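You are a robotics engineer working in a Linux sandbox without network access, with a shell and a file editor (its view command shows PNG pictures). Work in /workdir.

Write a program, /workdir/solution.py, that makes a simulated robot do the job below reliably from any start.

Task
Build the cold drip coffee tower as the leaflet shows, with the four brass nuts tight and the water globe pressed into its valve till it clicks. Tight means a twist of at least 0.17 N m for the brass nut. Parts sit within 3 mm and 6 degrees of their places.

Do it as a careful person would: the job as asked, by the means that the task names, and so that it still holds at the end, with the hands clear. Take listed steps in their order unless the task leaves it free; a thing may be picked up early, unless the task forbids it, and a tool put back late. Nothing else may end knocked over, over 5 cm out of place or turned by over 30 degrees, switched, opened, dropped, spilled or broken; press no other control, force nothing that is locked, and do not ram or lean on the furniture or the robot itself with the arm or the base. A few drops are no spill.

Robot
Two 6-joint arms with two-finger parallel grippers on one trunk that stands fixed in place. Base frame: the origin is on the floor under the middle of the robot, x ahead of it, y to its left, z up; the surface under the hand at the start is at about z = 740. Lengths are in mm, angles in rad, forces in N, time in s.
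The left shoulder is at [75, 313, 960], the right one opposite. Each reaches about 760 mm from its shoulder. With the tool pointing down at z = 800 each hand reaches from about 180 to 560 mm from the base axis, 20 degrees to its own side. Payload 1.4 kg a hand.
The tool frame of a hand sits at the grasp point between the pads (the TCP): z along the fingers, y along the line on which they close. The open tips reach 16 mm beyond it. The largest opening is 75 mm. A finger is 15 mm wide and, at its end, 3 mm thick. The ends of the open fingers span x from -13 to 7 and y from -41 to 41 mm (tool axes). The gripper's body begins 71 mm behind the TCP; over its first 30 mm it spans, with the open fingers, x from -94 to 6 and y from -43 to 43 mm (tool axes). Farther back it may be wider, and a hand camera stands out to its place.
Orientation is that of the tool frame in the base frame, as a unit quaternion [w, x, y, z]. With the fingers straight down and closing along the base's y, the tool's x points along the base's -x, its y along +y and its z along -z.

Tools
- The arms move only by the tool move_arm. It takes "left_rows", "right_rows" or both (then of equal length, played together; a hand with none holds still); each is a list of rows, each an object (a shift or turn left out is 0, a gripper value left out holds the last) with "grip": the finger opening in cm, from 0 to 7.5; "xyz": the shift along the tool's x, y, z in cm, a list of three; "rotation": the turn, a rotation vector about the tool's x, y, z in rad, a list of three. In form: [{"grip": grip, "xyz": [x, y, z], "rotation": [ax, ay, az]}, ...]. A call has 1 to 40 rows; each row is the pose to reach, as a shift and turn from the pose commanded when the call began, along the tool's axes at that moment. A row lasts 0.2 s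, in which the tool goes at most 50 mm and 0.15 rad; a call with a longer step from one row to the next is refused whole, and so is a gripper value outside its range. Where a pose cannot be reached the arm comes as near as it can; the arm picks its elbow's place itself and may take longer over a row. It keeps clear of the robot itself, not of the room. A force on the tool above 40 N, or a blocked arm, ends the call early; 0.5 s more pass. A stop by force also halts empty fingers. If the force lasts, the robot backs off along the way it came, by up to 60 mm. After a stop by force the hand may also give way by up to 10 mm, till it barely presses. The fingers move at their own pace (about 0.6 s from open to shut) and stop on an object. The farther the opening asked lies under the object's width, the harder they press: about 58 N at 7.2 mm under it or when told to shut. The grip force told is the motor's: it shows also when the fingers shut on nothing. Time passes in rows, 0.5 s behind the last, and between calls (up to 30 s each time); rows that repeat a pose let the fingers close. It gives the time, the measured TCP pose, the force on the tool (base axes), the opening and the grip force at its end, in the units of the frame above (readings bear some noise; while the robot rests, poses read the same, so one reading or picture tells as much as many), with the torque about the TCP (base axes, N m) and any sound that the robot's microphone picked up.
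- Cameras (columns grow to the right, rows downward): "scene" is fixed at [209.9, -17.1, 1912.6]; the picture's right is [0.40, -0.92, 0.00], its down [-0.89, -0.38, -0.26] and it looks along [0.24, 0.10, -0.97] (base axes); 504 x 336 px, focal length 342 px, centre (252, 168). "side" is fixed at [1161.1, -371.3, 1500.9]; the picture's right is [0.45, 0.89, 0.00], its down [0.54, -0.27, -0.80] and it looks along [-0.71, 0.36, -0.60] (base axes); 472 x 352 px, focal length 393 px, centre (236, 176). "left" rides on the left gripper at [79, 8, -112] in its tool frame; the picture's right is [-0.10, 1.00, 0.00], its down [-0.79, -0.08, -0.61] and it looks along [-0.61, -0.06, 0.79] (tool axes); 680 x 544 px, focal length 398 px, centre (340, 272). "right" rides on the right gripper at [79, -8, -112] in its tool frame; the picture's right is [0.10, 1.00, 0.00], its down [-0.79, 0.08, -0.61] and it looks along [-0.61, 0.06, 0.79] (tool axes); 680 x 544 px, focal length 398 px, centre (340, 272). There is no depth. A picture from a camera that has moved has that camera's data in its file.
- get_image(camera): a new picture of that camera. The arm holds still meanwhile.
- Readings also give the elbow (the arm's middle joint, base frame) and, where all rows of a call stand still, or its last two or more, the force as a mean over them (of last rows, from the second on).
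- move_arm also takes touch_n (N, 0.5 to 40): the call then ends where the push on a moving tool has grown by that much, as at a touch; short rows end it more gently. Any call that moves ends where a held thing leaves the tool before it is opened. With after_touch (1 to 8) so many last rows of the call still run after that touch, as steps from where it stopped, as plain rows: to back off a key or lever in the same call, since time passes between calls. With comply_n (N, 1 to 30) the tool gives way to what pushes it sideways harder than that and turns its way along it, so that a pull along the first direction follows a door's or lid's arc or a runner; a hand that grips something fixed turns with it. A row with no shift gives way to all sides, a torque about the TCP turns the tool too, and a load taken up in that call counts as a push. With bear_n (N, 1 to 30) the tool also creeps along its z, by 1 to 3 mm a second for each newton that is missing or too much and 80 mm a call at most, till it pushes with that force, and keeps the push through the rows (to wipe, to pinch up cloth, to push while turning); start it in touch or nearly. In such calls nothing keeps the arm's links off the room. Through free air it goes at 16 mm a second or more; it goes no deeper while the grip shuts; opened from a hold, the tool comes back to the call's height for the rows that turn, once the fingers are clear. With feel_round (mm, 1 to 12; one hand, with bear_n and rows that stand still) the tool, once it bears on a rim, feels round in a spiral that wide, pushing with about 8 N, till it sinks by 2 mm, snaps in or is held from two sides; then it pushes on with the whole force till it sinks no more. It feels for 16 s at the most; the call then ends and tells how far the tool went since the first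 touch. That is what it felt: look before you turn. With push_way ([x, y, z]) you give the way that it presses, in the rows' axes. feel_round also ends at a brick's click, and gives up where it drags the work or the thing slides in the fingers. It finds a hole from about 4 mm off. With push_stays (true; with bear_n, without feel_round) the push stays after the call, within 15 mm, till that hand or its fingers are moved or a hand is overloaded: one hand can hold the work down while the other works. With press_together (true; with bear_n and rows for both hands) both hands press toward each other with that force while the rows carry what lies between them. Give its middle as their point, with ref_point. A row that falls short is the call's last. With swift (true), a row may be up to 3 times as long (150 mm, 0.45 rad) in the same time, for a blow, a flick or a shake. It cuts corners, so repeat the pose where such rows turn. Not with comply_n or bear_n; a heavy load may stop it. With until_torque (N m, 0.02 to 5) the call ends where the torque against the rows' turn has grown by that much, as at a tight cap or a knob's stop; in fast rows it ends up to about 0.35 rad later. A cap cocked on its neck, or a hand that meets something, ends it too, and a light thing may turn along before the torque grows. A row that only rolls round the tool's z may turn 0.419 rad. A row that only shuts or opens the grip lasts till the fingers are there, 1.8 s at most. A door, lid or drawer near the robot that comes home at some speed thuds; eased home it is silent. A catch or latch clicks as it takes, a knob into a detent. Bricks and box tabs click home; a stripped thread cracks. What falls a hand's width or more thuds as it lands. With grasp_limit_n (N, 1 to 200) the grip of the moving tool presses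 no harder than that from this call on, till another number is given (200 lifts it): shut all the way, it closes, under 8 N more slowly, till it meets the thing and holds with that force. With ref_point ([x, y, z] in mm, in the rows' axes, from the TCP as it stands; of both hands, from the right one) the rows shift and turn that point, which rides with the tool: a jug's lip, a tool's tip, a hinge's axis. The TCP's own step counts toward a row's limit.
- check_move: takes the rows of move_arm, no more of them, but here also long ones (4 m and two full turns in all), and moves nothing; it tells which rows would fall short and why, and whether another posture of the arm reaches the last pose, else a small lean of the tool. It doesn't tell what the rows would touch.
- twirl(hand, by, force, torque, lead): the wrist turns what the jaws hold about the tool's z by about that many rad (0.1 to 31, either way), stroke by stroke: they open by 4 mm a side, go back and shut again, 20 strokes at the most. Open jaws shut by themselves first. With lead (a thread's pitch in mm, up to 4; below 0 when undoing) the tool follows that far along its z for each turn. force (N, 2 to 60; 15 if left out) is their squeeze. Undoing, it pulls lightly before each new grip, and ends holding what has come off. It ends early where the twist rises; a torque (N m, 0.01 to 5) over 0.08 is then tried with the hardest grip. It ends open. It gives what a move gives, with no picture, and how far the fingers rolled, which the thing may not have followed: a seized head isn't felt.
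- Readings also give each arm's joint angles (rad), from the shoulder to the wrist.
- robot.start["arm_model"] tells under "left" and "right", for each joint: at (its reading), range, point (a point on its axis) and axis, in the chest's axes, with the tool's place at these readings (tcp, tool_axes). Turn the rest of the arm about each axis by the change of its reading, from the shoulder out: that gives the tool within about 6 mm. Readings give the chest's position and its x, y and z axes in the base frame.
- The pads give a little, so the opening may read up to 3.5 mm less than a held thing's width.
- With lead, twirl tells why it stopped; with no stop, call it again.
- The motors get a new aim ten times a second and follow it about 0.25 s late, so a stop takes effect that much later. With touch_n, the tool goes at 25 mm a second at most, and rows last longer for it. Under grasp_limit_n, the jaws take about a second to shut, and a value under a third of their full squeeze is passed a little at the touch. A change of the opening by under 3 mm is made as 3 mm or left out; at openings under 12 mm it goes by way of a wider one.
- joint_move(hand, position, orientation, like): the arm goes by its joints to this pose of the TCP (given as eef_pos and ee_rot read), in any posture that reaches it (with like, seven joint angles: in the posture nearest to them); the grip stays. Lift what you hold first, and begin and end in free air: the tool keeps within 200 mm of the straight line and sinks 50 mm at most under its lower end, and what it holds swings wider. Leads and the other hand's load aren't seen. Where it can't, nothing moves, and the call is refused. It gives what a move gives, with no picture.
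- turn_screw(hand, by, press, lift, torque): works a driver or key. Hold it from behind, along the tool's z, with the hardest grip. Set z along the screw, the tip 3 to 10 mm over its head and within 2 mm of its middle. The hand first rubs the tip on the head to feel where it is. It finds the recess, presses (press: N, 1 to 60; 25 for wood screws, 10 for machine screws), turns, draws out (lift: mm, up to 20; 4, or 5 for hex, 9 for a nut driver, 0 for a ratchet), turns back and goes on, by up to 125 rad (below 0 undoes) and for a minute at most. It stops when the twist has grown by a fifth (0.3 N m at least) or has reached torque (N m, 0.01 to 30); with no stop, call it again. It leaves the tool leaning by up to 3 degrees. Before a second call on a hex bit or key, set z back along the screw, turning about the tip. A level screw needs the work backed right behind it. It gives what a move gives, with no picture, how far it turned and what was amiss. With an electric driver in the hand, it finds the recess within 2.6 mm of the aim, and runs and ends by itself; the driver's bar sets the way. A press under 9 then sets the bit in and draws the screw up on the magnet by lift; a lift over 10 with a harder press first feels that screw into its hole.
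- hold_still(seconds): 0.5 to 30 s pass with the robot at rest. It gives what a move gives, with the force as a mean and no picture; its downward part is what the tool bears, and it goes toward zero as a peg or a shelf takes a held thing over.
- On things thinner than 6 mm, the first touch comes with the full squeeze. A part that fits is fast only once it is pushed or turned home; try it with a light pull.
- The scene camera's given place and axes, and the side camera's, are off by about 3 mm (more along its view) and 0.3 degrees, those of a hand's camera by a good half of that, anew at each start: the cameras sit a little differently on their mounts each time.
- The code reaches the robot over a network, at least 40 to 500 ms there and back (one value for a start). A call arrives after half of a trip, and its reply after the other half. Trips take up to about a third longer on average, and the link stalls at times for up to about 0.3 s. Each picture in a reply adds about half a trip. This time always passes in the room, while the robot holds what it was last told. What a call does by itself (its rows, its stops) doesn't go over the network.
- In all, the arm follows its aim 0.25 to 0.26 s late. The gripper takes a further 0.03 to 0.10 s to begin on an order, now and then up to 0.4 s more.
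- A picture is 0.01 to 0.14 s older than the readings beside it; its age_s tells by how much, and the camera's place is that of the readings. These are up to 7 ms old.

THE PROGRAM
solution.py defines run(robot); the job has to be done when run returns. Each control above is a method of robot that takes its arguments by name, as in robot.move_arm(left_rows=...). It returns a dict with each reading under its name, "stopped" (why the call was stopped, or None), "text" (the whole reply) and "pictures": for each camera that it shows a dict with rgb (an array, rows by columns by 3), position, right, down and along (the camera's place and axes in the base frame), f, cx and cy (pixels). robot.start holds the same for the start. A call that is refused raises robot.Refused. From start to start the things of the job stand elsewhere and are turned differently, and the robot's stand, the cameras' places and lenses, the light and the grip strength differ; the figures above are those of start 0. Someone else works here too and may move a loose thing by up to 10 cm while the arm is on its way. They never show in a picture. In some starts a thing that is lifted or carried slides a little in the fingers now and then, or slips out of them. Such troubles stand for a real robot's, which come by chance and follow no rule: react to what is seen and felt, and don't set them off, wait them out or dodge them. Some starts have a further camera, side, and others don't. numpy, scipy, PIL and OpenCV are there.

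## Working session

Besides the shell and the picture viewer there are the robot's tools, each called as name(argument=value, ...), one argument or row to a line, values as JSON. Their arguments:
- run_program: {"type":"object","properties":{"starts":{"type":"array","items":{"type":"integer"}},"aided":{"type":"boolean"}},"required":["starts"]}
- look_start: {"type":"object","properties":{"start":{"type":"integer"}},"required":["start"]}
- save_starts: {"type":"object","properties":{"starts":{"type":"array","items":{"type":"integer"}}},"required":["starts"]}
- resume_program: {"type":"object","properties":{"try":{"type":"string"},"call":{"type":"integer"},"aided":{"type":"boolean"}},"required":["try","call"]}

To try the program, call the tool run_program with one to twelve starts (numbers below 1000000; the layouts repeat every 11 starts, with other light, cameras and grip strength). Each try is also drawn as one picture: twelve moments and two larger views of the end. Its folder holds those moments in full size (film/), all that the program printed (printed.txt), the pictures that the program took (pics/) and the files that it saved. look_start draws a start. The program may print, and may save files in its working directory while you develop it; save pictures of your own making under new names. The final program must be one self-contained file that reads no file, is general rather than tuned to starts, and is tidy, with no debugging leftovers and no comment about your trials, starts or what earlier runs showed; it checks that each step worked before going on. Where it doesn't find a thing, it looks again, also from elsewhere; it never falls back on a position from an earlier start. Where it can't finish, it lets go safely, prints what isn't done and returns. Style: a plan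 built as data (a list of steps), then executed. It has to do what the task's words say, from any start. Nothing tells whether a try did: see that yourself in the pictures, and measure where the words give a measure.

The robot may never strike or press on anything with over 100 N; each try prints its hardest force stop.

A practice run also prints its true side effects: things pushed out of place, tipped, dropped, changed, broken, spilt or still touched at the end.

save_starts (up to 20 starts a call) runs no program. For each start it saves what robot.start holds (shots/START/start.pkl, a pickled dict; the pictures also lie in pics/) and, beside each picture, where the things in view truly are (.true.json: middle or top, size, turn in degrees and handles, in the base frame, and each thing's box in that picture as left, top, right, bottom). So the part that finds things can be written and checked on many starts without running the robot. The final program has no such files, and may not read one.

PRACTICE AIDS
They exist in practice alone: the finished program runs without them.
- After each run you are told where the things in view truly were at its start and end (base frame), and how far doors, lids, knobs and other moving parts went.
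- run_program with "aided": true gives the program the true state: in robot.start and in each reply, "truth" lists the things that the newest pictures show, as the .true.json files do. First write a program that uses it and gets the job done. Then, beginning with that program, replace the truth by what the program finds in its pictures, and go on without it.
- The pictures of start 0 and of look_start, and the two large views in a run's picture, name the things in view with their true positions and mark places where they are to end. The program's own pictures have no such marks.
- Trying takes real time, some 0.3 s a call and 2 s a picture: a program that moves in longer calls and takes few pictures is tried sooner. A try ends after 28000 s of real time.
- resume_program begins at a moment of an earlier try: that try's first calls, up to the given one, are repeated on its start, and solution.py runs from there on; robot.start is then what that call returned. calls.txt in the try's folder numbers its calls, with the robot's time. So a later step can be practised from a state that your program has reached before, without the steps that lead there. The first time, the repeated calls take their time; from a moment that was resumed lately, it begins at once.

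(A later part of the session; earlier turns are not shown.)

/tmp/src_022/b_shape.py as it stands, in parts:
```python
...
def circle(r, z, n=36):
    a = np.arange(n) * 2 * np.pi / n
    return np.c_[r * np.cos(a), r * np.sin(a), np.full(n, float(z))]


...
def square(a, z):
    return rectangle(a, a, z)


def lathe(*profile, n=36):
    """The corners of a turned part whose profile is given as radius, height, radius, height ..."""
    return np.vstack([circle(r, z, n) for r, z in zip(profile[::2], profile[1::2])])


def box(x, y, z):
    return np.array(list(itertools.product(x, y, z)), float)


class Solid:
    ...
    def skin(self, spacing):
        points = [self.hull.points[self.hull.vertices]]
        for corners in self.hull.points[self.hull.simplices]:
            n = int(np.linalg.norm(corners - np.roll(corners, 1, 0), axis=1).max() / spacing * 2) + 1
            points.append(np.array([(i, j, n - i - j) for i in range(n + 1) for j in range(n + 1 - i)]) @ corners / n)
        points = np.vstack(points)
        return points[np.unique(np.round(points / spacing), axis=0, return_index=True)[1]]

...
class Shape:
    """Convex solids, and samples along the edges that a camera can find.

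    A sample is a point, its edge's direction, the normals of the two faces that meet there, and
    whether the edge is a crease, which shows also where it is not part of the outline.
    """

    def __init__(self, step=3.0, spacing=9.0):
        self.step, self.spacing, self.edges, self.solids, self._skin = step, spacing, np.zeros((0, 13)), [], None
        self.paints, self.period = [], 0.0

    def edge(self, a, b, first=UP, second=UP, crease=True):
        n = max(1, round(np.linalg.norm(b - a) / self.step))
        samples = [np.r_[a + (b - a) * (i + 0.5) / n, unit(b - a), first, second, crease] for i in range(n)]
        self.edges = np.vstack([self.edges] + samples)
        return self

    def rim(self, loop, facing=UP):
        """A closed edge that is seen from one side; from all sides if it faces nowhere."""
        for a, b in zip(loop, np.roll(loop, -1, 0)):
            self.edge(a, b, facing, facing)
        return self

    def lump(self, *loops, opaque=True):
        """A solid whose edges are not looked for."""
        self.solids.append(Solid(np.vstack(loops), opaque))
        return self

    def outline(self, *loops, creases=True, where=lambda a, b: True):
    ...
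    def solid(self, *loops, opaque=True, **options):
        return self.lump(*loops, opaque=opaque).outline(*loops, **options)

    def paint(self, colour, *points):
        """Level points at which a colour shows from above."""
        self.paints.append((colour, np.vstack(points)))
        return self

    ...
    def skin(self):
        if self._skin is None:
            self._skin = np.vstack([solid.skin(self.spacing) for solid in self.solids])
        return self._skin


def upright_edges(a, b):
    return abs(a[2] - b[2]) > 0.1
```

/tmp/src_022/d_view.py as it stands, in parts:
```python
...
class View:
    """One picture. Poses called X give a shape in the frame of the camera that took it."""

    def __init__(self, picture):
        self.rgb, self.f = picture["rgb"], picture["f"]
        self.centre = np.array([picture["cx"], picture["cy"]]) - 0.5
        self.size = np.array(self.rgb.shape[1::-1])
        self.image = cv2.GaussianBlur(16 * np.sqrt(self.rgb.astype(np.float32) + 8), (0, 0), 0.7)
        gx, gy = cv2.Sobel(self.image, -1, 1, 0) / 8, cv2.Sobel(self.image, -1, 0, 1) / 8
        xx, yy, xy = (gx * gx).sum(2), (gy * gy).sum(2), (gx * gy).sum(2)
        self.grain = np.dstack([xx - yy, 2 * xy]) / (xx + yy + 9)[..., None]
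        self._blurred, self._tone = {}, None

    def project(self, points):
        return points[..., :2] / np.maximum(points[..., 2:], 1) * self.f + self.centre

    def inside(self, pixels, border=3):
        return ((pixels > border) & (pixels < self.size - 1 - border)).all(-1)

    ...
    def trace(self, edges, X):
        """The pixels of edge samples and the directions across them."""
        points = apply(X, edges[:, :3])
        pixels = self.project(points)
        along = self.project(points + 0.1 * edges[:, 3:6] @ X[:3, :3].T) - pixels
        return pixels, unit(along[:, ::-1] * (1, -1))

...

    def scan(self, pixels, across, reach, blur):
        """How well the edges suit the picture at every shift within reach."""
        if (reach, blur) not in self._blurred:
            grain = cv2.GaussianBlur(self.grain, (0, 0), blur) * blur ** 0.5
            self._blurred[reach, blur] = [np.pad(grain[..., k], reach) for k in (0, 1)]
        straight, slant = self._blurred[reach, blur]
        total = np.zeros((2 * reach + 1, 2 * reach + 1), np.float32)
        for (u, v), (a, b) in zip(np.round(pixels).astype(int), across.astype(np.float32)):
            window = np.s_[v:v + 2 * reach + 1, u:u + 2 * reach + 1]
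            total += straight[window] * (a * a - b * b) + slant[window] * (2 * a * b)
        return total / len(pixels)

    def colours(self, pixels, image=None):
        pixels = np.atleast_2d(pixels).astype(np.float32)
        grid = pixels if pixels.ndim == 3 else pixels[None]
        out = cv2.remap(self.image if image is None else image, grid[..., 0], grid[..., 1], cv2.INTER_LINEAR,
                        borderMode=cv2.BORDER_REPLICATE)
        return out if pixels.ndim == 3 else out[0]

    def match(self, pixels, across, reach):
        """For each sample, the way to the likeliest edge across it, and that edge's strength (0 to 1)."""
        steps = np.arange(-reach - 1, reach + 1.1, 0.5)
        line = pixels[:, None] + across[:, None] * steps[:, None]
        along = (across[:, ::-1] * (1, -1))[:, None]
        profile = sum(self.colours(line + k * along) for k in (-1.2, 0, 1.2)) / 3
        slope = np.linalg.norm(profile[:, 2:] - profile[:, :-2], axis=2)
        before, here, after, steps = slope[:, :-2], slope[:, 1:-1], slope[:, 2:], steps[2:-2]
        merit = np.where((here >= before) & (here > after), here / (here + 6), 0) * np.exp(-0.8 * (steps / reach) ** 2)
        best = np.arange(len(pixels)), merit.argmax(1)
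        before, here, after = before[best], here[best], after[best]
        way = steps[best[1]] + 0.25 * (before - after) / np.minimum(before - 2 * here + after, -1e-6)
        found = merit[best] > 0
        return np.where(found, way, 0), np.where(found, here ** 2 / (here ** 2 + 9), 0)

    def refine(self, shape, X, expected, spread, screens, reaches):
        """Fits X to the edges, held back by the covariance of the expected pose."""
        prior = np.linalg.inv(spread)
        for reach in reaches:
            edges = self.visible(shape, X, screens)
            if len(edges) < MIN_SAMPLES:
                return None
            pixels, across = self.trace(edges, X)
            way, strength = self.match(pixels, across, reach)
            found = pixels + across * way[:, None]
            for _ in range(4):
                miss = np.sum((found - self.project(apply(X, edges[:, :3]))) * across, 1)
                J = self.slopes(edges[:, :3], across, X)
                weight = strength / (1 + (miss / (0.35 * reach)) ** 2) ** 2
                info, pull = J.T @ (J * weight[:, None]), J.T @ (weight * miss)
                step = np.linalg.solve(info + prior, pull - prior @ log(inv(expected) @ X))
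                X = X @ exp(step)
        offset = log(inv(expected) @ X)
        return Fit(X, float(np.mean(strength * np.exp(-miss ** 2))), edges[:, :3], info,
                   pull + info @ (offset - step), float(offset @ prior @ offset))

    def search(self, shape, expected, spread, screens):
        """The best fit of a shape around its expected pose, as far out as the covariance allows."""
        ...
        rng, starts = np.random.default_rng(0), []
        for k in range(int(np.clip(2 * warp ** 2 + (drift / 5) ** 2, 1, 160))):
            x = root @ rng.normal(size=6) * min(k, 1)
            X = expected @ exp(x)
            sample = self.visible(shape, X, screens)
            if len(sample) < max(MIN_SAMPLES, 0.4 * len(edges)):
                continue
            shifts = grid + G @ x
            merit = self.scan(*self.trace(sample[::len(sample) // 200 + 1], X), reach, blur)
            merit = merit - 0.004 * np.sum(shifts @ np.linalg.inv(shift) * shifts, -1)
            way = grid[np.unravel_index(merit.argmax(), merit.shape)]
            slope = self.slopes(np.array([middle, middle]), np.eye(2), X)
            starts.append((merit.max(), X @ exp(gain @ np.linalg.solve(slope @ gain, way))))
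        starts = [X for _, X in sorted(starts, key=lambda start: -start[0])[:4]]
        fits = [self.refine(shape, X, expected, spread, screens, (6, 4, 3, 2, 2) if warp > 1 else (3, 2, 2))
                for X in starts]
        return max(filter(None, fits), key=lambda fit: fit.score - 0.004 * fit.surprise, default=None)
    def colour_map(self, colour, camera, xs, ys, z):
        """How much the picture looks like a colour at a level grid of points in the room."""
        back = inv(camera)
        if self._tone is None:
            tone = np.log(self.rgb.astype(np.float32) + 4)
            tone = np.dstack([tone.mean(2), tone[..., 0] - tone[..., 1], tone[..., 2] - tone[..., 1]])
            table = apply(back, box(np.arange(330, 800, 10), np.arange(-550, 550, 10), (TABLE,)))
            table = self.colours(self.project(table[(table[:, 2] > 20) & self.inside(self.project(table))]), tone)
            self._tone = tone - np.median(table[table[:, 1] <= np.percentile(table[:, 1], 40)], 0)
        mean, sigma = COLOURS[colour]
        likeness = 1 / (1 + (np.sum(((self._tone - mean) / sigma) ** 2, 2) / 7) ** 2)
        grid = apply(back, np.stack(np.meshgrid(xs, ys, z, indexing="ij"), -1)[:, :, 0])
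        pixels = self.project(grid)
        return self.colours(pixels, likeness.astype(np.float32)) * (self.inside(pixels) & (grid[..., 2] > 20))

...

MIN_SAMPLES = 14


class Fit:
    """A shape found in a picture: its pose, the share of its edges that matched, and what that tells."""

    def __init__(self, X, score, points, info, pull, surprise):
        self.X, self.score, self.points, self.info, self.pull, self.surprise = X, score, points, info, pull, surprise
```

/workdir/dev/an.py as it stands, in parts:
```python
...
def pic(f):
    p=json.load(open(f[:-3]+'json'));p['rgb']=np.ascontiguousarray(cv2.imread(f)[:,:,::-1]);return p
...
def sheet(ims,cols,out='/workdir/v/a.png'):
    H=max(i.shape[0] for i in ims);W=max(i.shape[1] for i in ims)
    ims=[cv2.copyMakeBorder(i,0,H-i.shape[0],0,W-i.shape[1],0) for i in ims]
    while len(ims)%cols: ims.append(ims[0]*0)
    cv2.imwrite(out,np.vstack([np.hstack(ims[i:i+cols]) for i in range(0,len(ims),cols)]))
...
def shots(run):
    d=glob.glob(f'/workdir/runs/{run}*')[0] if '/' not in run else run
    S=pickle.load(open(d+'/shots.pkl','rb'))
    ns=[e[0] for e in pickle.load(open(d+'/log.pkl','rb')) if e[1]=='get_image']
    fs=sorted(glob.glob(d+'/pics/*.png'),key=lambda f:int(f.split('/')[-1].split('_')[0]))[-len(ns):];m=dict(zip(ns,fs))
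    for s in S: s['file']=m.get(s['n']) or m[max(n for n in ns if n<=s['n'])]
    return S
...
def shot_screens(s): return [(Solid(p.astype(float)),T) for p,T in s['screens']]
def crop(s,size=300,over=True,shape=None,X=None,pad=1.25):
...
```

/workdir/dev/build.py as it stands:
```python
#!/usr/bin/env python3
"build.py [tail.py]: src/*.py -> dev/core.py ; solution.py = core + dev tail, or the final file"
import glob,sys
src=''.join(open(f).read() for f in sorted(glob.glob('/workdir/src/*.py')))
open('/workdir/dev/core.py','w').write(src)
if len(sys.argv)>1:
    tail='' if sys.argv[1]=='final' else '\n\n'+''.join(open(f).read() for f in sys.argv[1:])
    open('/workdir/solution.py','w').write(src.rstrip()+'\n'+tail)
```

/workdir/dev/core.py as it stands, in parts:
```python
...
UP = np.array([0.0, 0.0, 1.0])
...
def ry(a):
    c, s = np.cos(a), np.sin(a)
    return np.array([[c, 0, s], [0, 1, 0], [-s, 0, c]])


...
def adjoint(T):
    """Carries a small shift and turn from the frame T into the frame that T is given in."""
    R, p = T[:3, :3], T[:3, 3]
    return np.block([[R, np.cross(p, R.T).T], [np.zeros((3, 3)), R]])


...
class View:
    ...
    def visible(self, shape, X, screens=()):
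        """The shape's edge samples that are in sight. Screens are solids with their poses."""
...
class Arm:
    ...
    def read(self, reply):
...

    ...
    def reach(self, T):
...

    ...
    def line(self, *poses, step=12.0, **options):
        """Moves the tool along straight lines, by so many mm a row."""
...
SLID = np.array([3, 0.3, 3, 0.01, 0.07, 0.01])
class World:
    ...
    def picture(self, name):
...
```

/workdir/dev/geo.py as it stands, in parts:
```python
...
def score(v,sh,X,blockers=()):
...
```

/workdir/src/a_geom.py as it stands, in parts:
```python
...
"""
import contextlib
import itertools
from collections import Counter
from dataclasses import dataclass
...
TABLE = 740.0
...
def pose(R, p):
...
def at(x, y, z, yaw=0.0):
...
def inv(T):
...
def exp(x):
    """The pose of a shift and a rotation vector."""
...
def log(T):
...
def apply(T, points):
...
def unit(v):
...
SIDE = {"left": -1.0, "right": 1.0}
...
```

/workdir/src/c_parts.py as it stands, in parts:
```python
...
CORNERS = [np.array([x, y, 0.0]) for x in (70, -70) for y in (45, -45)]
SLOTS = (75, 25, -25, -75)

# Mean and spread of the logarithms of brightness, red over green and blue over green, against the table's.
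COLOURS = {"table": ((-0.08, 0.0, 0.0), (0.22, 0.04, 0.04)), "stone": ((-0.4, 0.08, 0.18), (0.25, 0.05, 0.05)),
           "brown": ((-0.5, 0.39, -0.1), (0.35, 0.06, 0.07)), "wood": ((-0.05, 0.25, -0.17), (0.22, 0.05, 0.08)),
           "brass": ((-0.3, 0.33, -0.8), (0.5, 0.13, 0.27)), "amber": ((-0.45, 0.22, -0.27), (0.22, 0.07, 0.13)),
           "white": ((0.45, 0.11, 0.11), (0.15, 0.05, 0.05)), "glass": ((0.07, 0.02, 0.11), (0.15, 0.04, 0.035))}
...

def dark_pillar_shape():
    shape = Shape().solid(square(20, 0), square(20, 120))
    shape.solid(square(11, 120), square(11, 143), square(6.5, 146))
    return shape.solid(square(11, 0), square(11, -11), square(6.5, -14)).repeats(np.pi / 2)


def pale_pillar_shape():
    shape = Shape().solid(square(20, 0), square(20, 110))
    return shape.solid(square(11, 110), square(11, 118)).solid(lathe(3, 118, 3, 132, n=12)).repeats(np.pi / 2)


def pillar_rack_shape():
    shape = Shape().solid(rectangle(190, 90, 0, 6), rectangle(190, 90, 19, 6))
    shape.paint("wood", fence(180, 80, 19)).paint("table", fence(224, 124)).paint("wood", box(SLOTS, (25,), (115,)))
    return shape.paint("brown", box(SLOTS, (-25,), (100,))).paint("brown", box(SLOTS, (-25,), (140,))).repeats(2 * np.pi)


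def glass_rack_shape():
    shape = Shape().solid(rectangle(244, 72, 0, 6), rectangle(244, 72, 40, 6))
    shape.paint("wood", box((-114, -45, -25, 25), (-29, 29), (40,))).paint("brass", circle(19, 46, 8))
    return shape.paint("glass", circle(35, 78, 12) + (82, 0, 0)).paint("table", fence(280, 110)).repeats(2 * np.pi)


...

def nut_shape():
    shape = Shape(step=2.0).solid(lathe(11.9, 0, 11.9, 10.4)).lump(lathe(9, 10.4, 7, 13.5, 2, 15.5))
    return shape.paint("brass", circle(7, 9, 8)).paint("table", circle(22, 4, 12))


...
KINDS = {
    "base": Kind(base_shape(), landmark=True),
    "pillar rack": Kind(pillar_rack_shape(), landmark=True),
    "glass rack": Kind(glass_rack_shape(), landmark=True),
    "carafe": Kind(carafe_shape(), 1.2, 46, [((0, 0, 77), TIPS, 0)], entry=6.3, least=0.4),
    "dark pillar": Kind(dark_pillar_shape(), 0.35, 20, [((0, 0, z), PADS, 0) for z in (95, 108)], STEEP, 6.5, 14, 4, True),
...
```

View /workdir/v/a.png

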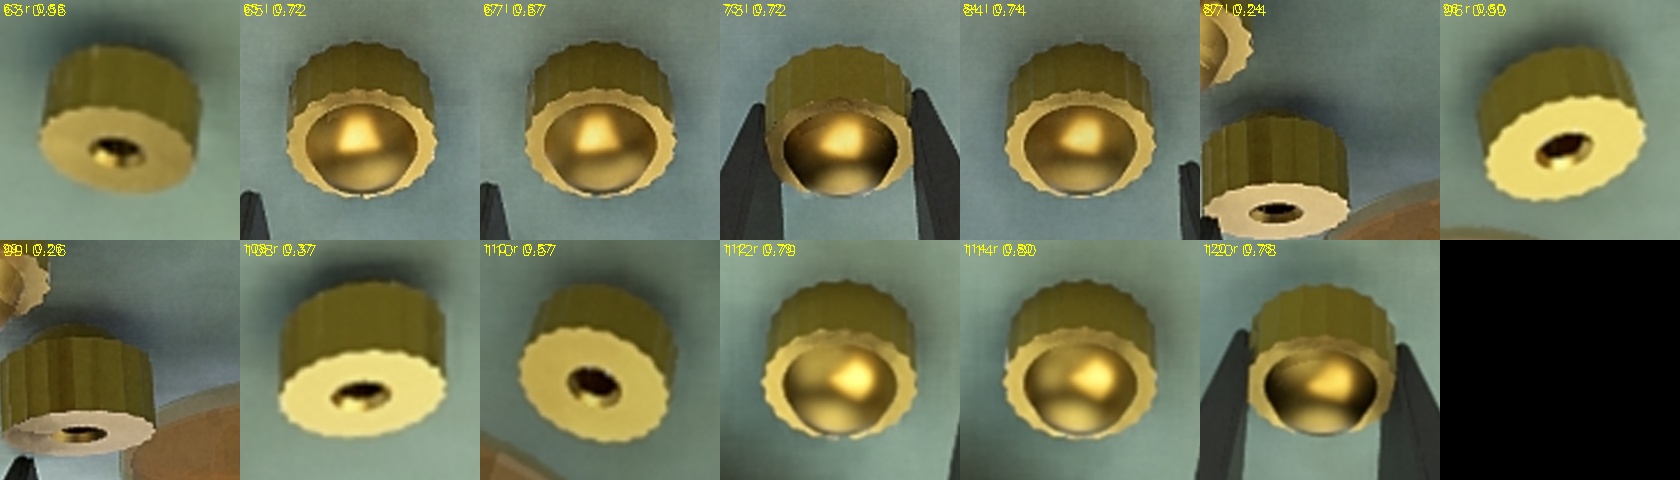

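```bash
cd /workdir && cp -r src /tmp/src_023
python3 - <<'E'
import re
def sub(f,a,b,n=1):
    s=open(f).read(); assert s.count(a)>=1,(f,a); open(f,'w').write(s.replace(a,b) if n==0 else s.replace(a,b,n))
f='src/d_view.py'
sub(f,'''    """One picture. Poses called X give a shape in the frame of the camera that took it."""

    def __init__(self, picture):
        self.rgb, self.f = picture["rgb"], picture["f"]
''','''    """One picture. Poses called X give a shape in the frame of the camera that took it."""

    def __init__(self, picture, earlier=None):
        self.rgb, self.f = picture["rgb"], picture["f"]
        axes_given = np.array([picture["right"], picture["down"], picture["along"]]).T
        self.place = pose(Rotation.from_matrix(axes_given).as_matrix(), picture["position"])
''')
sub(f,'''        self._blurred, self._tone = {}, None
''','''        self._blurred, self._tints = {}, {}
        self.cast = earlier.cast if earlier else self.table_tone() @ (0, 1, -1)

    @functools.cached_property
    def tone(self):
        """The logarithms of brightness, red over green and blue over green."""
        tone = np.log(self.rgb.astype(np.float32) + 4)
        return np.dstack([tone.mean(2), tone[..., 0] - tone[..., 1], tone[..., 2] - tone[..., 1]])

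    def table_tone(self):
        table = apply(inv(self.place), box(np.arange(330, 800, 10), np.arange(-550, 550, 10), (TABLE,)))
        table = self.project(table[(table[:, 2] > 20) & self.inside(self.project(table))])
        table = self.colours(table, self.tone) if len(table) else np.zeros((1, 3))
        return np.median(table[table[:, 1] <= np.percentile(table[:, 1], 40)], 0)

    def tint(self, warmth):
        """For each pixel, how surely (0 to 1) something of at least this warmth of colour is right beside it."""
        if warmth not in self._tints:
            warmest = cv2.dilate(2 * np.log(self.image[..., 0] / self.image[..., 2]), np.ones((5, 5), np.uint8))
            self._tints[warmth] = np.clip((warmest - float(self.cast) - warmth) / 0.15 + 0.5, 0, 1)
        return self._tints[warmth]
''')
sub(f,'''    def scan(self, pixels, across, reach, blur):
        """How well the edges suit the picture at every shift within reach."""
        if (reach, blur) not in self._blurred:
            grain = cv2.GaussianBlur(self.grain, (0, 0), blur) * blur ** 0.5
            self._blurred[reach, blur] = [np.pad(grain[..., k], reach) for k in (0, 1)]
        straight, slant = self._blurred[reach, blur]
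''','''    def scan(self, pixels, across, reach, blur, warmth):
        """How well the edges suit the picture at every shift within reach."""
        if (reach, blur, warmth) not in self._blurred:
            grain = cv2.GaussianBlur(self.grain * self.tint(warmth)[..., None], (0, 0), blur) * blur ** 0.5
            self._blurred[reach, blur, warmth] = [np.pad(grain[..., k], reach) for k in (0, 1)]
        straight, slant = self._blurred[reach, blur, warmth]
''')
sub(f,'def match(self, pixels, across, reach):','def match(self, pixels, across, reach, warmth):')
sub(f,'''        merit = np.where((here >= before) & (here > after), here / (here + 6), 0) * np.exp(-0.8 * (steps / reach) ** 2)
''','''        tint = self.colours(line[:, 2:-2], self.tint(warmth))
        merit = np.where((here >= before) & (here > after), tint * here / (here + 6), 0) * np.exp(-0.8 * (steps / reach) ** 2)
''')
sub(f,'np.where(found, here ** 2 / (here ** 2 + 9), 0)','np.where(found, tint[best] * here ** 2 / (here ** 2 + 9), 0)')
sub(f,'self.match(pixels, across, reach)','self.match(pixels, across, reach, shape.warmth)')
sub(f,'X), reach, blur)','X), reach, blur, shape.warmth)')
s=open(f).read()
a=s.index('        back = inv(camera)\n        if self._tone is None'); b=s.index('        grid = apply(back, np.stack')
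s=s[:a]+'''        mean, sigma = COLOURS[colour]
        likeness = 1 / (1 + (np.sum(((self.tone - self.table_tone() - mean) / sigma) ** 2, 2) / 7) ** 2)
'''+s[b:].replace('grid = apply(back, np.stack','grid = apply(inv(camera), np.stack',1)
open(f,'w').write(s)
sub('src/a_geom.py','import contextlib\n','import contextlib\nimport functools\n')
f='src/b_shape.py'
sub(f,'''    whether the edge is a crease, which shows also where it is not part of the outline.
    """

    def __init__(self, step=3.0, spacing=9.0):
''','''    whether the edge is a crease, which shows also where it is not part of the outline. Warmth is
    the least logarithm of red over blue that the shape shows beside its edges.
    """

    def __init__(self, warmth=-9.0, step=3.0, spacing=9.0):
''')
sub(f,'self.paints, self.period = [], 0.0','self.warmth, self.paints, self.period = warmth, [], 0.0')
f='src/c_parts.py'
sub(f,'SLOTS = (75, 25, -25, -75)\n','SLOTS = (75, 25, -25, -75)\nWOODEN, BRAZEN = 0.17, 0.45\n')
for n in ('shelf','dark_pillar','pale_pillar','pillar_rack','glass_rack','lid'):
    sub(f,f'def {n}_shape():\n    shape = Shape()',f'def {n}_shape():\n    shape = Shape(WOODEN)')
sub(f,'def nut_shape():\n    shape = Shape(step=2.0)','def nut_shape():\n    shape = Shape(BRAZEN, step=2.0)')
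E
python3 dev/build.py; cd dev; cat > tint.py <<'E'
"scores of true fits and of fits searched in a wrong place, without and with the colour weight"
from an import *
import collections
np.set_printoptions(precision=2,suppress=True)
D=collections.defaultdict(list);rng=np.random.default_rng(0)
for st in (0,2,3,6,8,9,11):
    S=[s for s in shots(f'/workdir/runs/023_start{st}') if s['score']>.52 and s['cam'] in SIDE and len(s['px'])>40 and s['n']<500+(st in(0,8,9))*200 and KINDS[s['name']].shape.warmth>0]
    first={c:View(pic(glob.glob(f'/workdir/runs/023_start{st}/pics/000_{c}.png')[0])) for c in SIDE}
    by=collections.defaultdict(list)
    for s in S: by[s['name']].append(s)
    for name,ss in by.items():
        for i in rng.choice(len(ss),min(14,len(ss)),replace=False):
            s=ss[i];v=View(pic(s['file']),first[s['cam']]);sh=KINDS[name].shape;sc=shot_screens(s);w=sh.warmth;row=[]
            off=at(*(unit(rng.normal(size=3)*(1,1,.3))*rng.uniform(25,45)))
            for sh.warmth in (-9.,w):
                for X,sig in((s['X'],[.5]*3+[.005]*3),(s['X']@off,[3,3,3,.02,.02,.04])):
                    f=v.search(sh,X,np.diag(np.square(sig)),sc);row.append(f.score if f else np.nan)
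            D[name].append(row)
    print(st,[round(float(v.cast),2) for v in first.values()],end=' ')
print()
for k,v in D.items():
    v=np.array(v);print(k,len(v),'true',np.nanpercentile(v[:,0],[2,10,50]),'->',np.nanpercentile(v[:,2],[2,10,50]),'false',np.nanpercentile(v[:,1],[50,90,98]),'->',np.nanpercentile(v[:,3],[50,90,98]))
E
export OMP_NUM_THREADS=1 OPENBLAS_NUM_THREADS=1; time python3 tint.py
```

```text
0 [-0.11, -0.05] 2 [-0.02, 0.04] 3 [0.05, 0.06] 6 [0.03, 0.03] 8 [0.05, 0.04] 9 [-0.05, 0.01] 11 [0.04, 0.06] 
shelf 98 true [0.6  0.66 0.76] -> [0.54 0.61 0.74] false [0.47 0.68 0.79] -> [0.43 0.69 0.78]
glass rack 98 true [0.6  0.65 0.75] -> [0.5  0.59 0.71] false [0.5  0.65 0.75] -> [0.45 0.6  0.71]
pillar rack 98 true [0.62 0.73 0.82] -> [0.55 0.7  0.82] false [0.55 0.75 0.8 ] -> [0.52 0.74 0.8 ]
dark pillar 98 true [0.57 0.63 0.75] -> [0.52 0.6  0.73] false [0.48 0.73 0.9 ] -> [0.42 0.72 0.89]
nut 98 true [0.57 0.6  0.72] -> [0.49 0.55 0.71] false [0.21 0.45 0.67] -> [0.09 0.28 0.41]
lid 7 true [0.78 0.79 0.81] -> [0.78 0.79 0.81] false [0.15 0.25 0.36] -> [0.1  0.18 0.24]
pale pillar 98 true [0.61 0.68 0.76] -> [0.61 0.68 0.75] false [0.45 0.69 0.85] -> [0.43 0.68 0.86]
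real	1m39.947s
user	1m38.913s
sys	0m0.322s
```

```bash
cd /workdir && cat > dev/ed.py <<'E'
def sub(f,a,b,n=1):
    f='/workdir/src/'+f;s=open(f).read(); assert s.count(a)>=1,(f,a); open(f,'w').write(s.replace(a,b) if n==0 else s.replace(a,b,n))
def cut(f,a,b,new):
    "replaces from a up to (not including) b; b=None: to the end"
    f='/workdir/src/'+f;s=open(f).read();i=s.index(a);j=s.index(b,i+1) if b else len(s);open(f,'w').write(s[:i]+new+s[j:])
E
cd dev && python3 - <<'E'
from ed import *
f='d_view.py'
sub(f,'''    def scan(self, pixels, across, reach, blur, warmth):
        """How well the edges suit the picture at every shift within reach."""
''','''    def scan(self, edges, X, reach, blur, warmth):
        """How well the edges suit the picture at every shift within reach."""
''')
cut(f,'        for (u, v), (a, b) in zip(np.round(pixels)','    def colours','''        pixels, across = self.trace(edges, X)
        for (u, v), (a, b), weight in zip(np.round(pixels).astype(int), across.tolist(), votes(edges).tolist()):
            window = np.s_[v:v + 2 * reach + 1, u:u + 2 * reach + 1]
            total += straight[window] * (weight * (a * a - b * b)) + slant[window] * (weight * 2 * a * b)
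        return total

''')
sub(f,'self.scan(*self.trace(sample[::len(sample) // 200 + 1], X), reach','self.scan(sample[::len(sample) // 200 + 1], X, reach')
sub(f,'float(np.mean(strength * np.exp(-miss ** 2)))','float(votes(edges) @ (strength * np.exp(-miss ** 2)))')
sub(f,'''MIN_SAMPLES = 14

''','''MIN_SAMPLES = 14


def votes(edges):
    """The samples' shares in a score. Edges of each direction count alike, so long ones can't outvote a part's ends."""
    group = np.abs(edges[:, 3:6]).argmax(1)
    weights = 1 / (np.bincount(group)[group] + 12)
    return weights / weights.sum()

''')
E
python3 build.py; sed -i 's/for sh.warmth in (-9.,w):/for sh.warmth in (w,):/; s/row.append(f.score if f else np.nan)/row.append(f.score if f and (X is s["X"] or np.linalg.norm(f.X[:3,3]-s["X"][:3,3])>8) else np.nan)/; s/ and KINDS\[s\[.name.\]\].shape.warmth>0//' tint.py; sed -i '$d' tint.py; echo "    v=np.array(v);print(k,len(v),'true',np.nanpercentile(v[:,0],[2,10,50]),'false',np.nanpercentile(v[:,1],[50,75,90,98]))" >> tint.py; export OMP_NUM_THREADS=1 OPENBLAS_NUM_THREADS=1; time python3 tint.py
```

```text
0 [-0.11, -0.05] 2 [-0.02, 0.04] 3 [0.05, 0.06] 6 [0.03, 0.03] 8 [0.05, 0.04] 9 [-0.05, 0.01] 11 [0.04, 0.06] 
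base 98 true [0.57 0.63 0.7 ] false [0.32 0.41 0.54 0.61]
shelf 98 true [0.52 0.58 0.72] false [0.36 0.51 0.64 0.83]
glass rack 98 true [0.4  0.5  0.71] false [0.41 0.54 0.67 0.78]
cup 93 true [0.56 0.61 0.73] false [0.32 0.38 0.49 0.55]
valve 16 true [0.53 0.61 0.74] false [0.33 0.45 0.53 0.59]
globe 12 true [0.51 0.53 0.6 ] false [0.21 0.28 0.32 0.59]
carafe 57 true [0.52 0.57 0.64] false [0.26 0.33 0.4  0.63]
filter 57 true [0.55 0.6  0.76] false [0.31 0.4  0.55 0.63]
pillar rack 98 true [0.54 0.71 0.81] false [0.51 0.61 0.73 0.81]
dark pillar 98 true [0.51 0.6  0.72] false [0.39 0.54 0.69 0.83]
nut 98 true [0.52 0.57 0.68] false [0.11 0.21 0.35 0.54]
lid 7 true [0.78 0.78 0.81] false [0.09 0.11 0.15 0.2 ]
pale pillar 98 true [0.49 0.6  0.74] false [0.46 0.59 0.71 0.88]
real	1m28.579s
user	1m27.831s
sys	0m0.371s
```

```bash
cd /workdir/dev && python3 - <<'E'
from ed import *
cut('c_parts.py','def nut_shape():','    return shape.paint("brass", circle(7, 9','''def nut_shape():
    shape = Shape(BRAZEN, step=2.0).solid(lathe(11.9, 0, 11.9, 10.4)).lump(lathe(9.2, 10.4, 7.3, 14, 3, 16.5))
    shape.rim(circle(9.5, 10.4, 24)).rim(circle(3.7, 0, 20), -UP)
''')
sub('b_shape.py','''        return self._skin

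''','''        return self._skin

    def lying(self, lean):
        """The pose in which the shape lies on the ground over the origin, tipped by an angle."""
        points = self.skin() @ ry(lean).T
        return pose(ry(lean), (-(points[:, 0].min() + points[:, 0].max()) / 2, 0, -points[:, 2].min()))

''')
E
python3 build.py; cat > nuth.py <<'E'
from an import *
sh=KINDS['nut'].shape;rng=np.random.default_rng(0);ims=[]
def rank(s,v):
    W=s['C']@s['X'];out=[];best=None
    for lean in (0,np.pi,2.67,np.pi/2):
        fs=[]
        for yaw in np.arange(12 if 0<lean<3 else 1)*np.pi/6:
            T=at(*W[:2,3]+(3,-3),TABLE,yaw)@sh.lying(lean);A=adjoint(pose(T[:3,:3].T,(0,0,6)))
            f=v.search(sh,inv(s['C'])@T,A@np.diag(np.square([7,7,1,.01,.01,.15]))@A.T,shot_screens(s))
            if f: fs.append(f)
        f=max(fs,key=lambda f:f.score);out.append(f.score);best=f if not best or f.score>best.score else best
    ims.append(crop(dict(s,px=v.trace(v.visible(sh,best.X),best.X)[0]),200,pad=1.6,X=best.X))
    return np.round(out,2)
S=[s for s in shots('/workdir/runs/023_start7') if s['name']=='nut' and s['cam']!='scene' and s['n'] in(63,87,96,99,108,110)]
for s in {s['n']:s for s in S}.values(): print('inv',s['n'],rank(s,View(pic(s['file']))))
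for st in (0,3,6,9,10):
    S=[s for s in shots(f'/workdir/runs/023_start{st}') if s['name']=='nut' and s['cam']!='scene' and s['score']>.55 and s['n']<120 and (s['C']@s['X'])[2,3]<742]
    first={c:View(pic(glob.glob(f'/workdir/runs/023_start{st}/pics/000_{c}.png')[0])) for c in SIDE}
    for i in rng.choice(len(S),3,replace=False): s=S[i];print('up',st,s['n'],round(s['X'][2,3]),round(s['score'],2),rank(s,View(pic(s['file']),first[s['cam']])))
sheet(ims,7)
E
sed -n '/^def crop/,/^def files/p' an.py | tail -8; time python3 nuth.py
```

```text
    M=np.array([[k,0,size/2-k*c[0]],[0,k,size/2-k*c[1]]])
    im=cv2.warpAffine(np.ascontiguousarray(v.rgb[:,:,::-1]),M,(size,size),flags=cv2.INTER_CUBIC)
    if over:
        px=s['px'] if shape is None and X is s['X'] else v.trace(v.visible(sh,X,shot_screens(s)),X)[0]
        for p in px: cv2.circle(im,tuple(np.round(((p-c)*k+size/2)*16).astype(int)),14,(255,0,255) if s['ok'] else (0,0,255),-1,cv2.LINE_AA,4)
    cv2.putText(im,f"{s['n']} {s['cam'][0]} {s['score']:.2f}",(2,12),0,.4,(0,255,255))
    return im
def files(run):
inv 63 [0.46 0.84 0.53 0.48]
inv 87 [0.5  0.63 0.44 0.38]
inv 96 [0.42 0.8  0.51 0.53]
inv 99 [0.35 0.61 0.47 0.44]
inv 108 [0.34 0.78 0.46 0.46]
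inv 110 [0.46 0.82 0.58 0.54]
up 0 55 160 0.76 [0.72 0.72 0.37 0.44]
up 0 53 244 0.89 [0.84 0.75 0.69 0.49]
up 0 72 158 0.8 [0.74 0.72 0.38 0.45]
up 3 101 150 0.59 [0.67 0.4  0.48 0.38]
up 3 85 149 0.61 [0.7  0.43 0.3  0.41]
up 3 9 273 0.85 [0.82 0.75 0.58 0.58]
up 6 41 157 0.74 [0.63 0.59 0.42 0.39]
up 6 38 158 0.74 [0.65 0.59 0.38 0.4 ]
up 6 63 159 0.73 [0.66 0.62 0.41 0.42]
up 9 56 159 0.71 [0.6  0.54 0.41 0.46]
up 9 41 161 0.73 [0.62 0.6  0.41 0.4 ]
up 9 43 160 0.69 [0.66 0.63 0.42 0.39]
up 10 62 156 0.74 [0.66 0.64 0.44 0.41]
up 10 44 160 0.73 [0.68 0.68 0.41 0.42]
up 10 9 325 0.9 [0.85 0.85 0.62 0.58]
real	0m25.859s
user	0m25.814s
sys	0m0.204s
```

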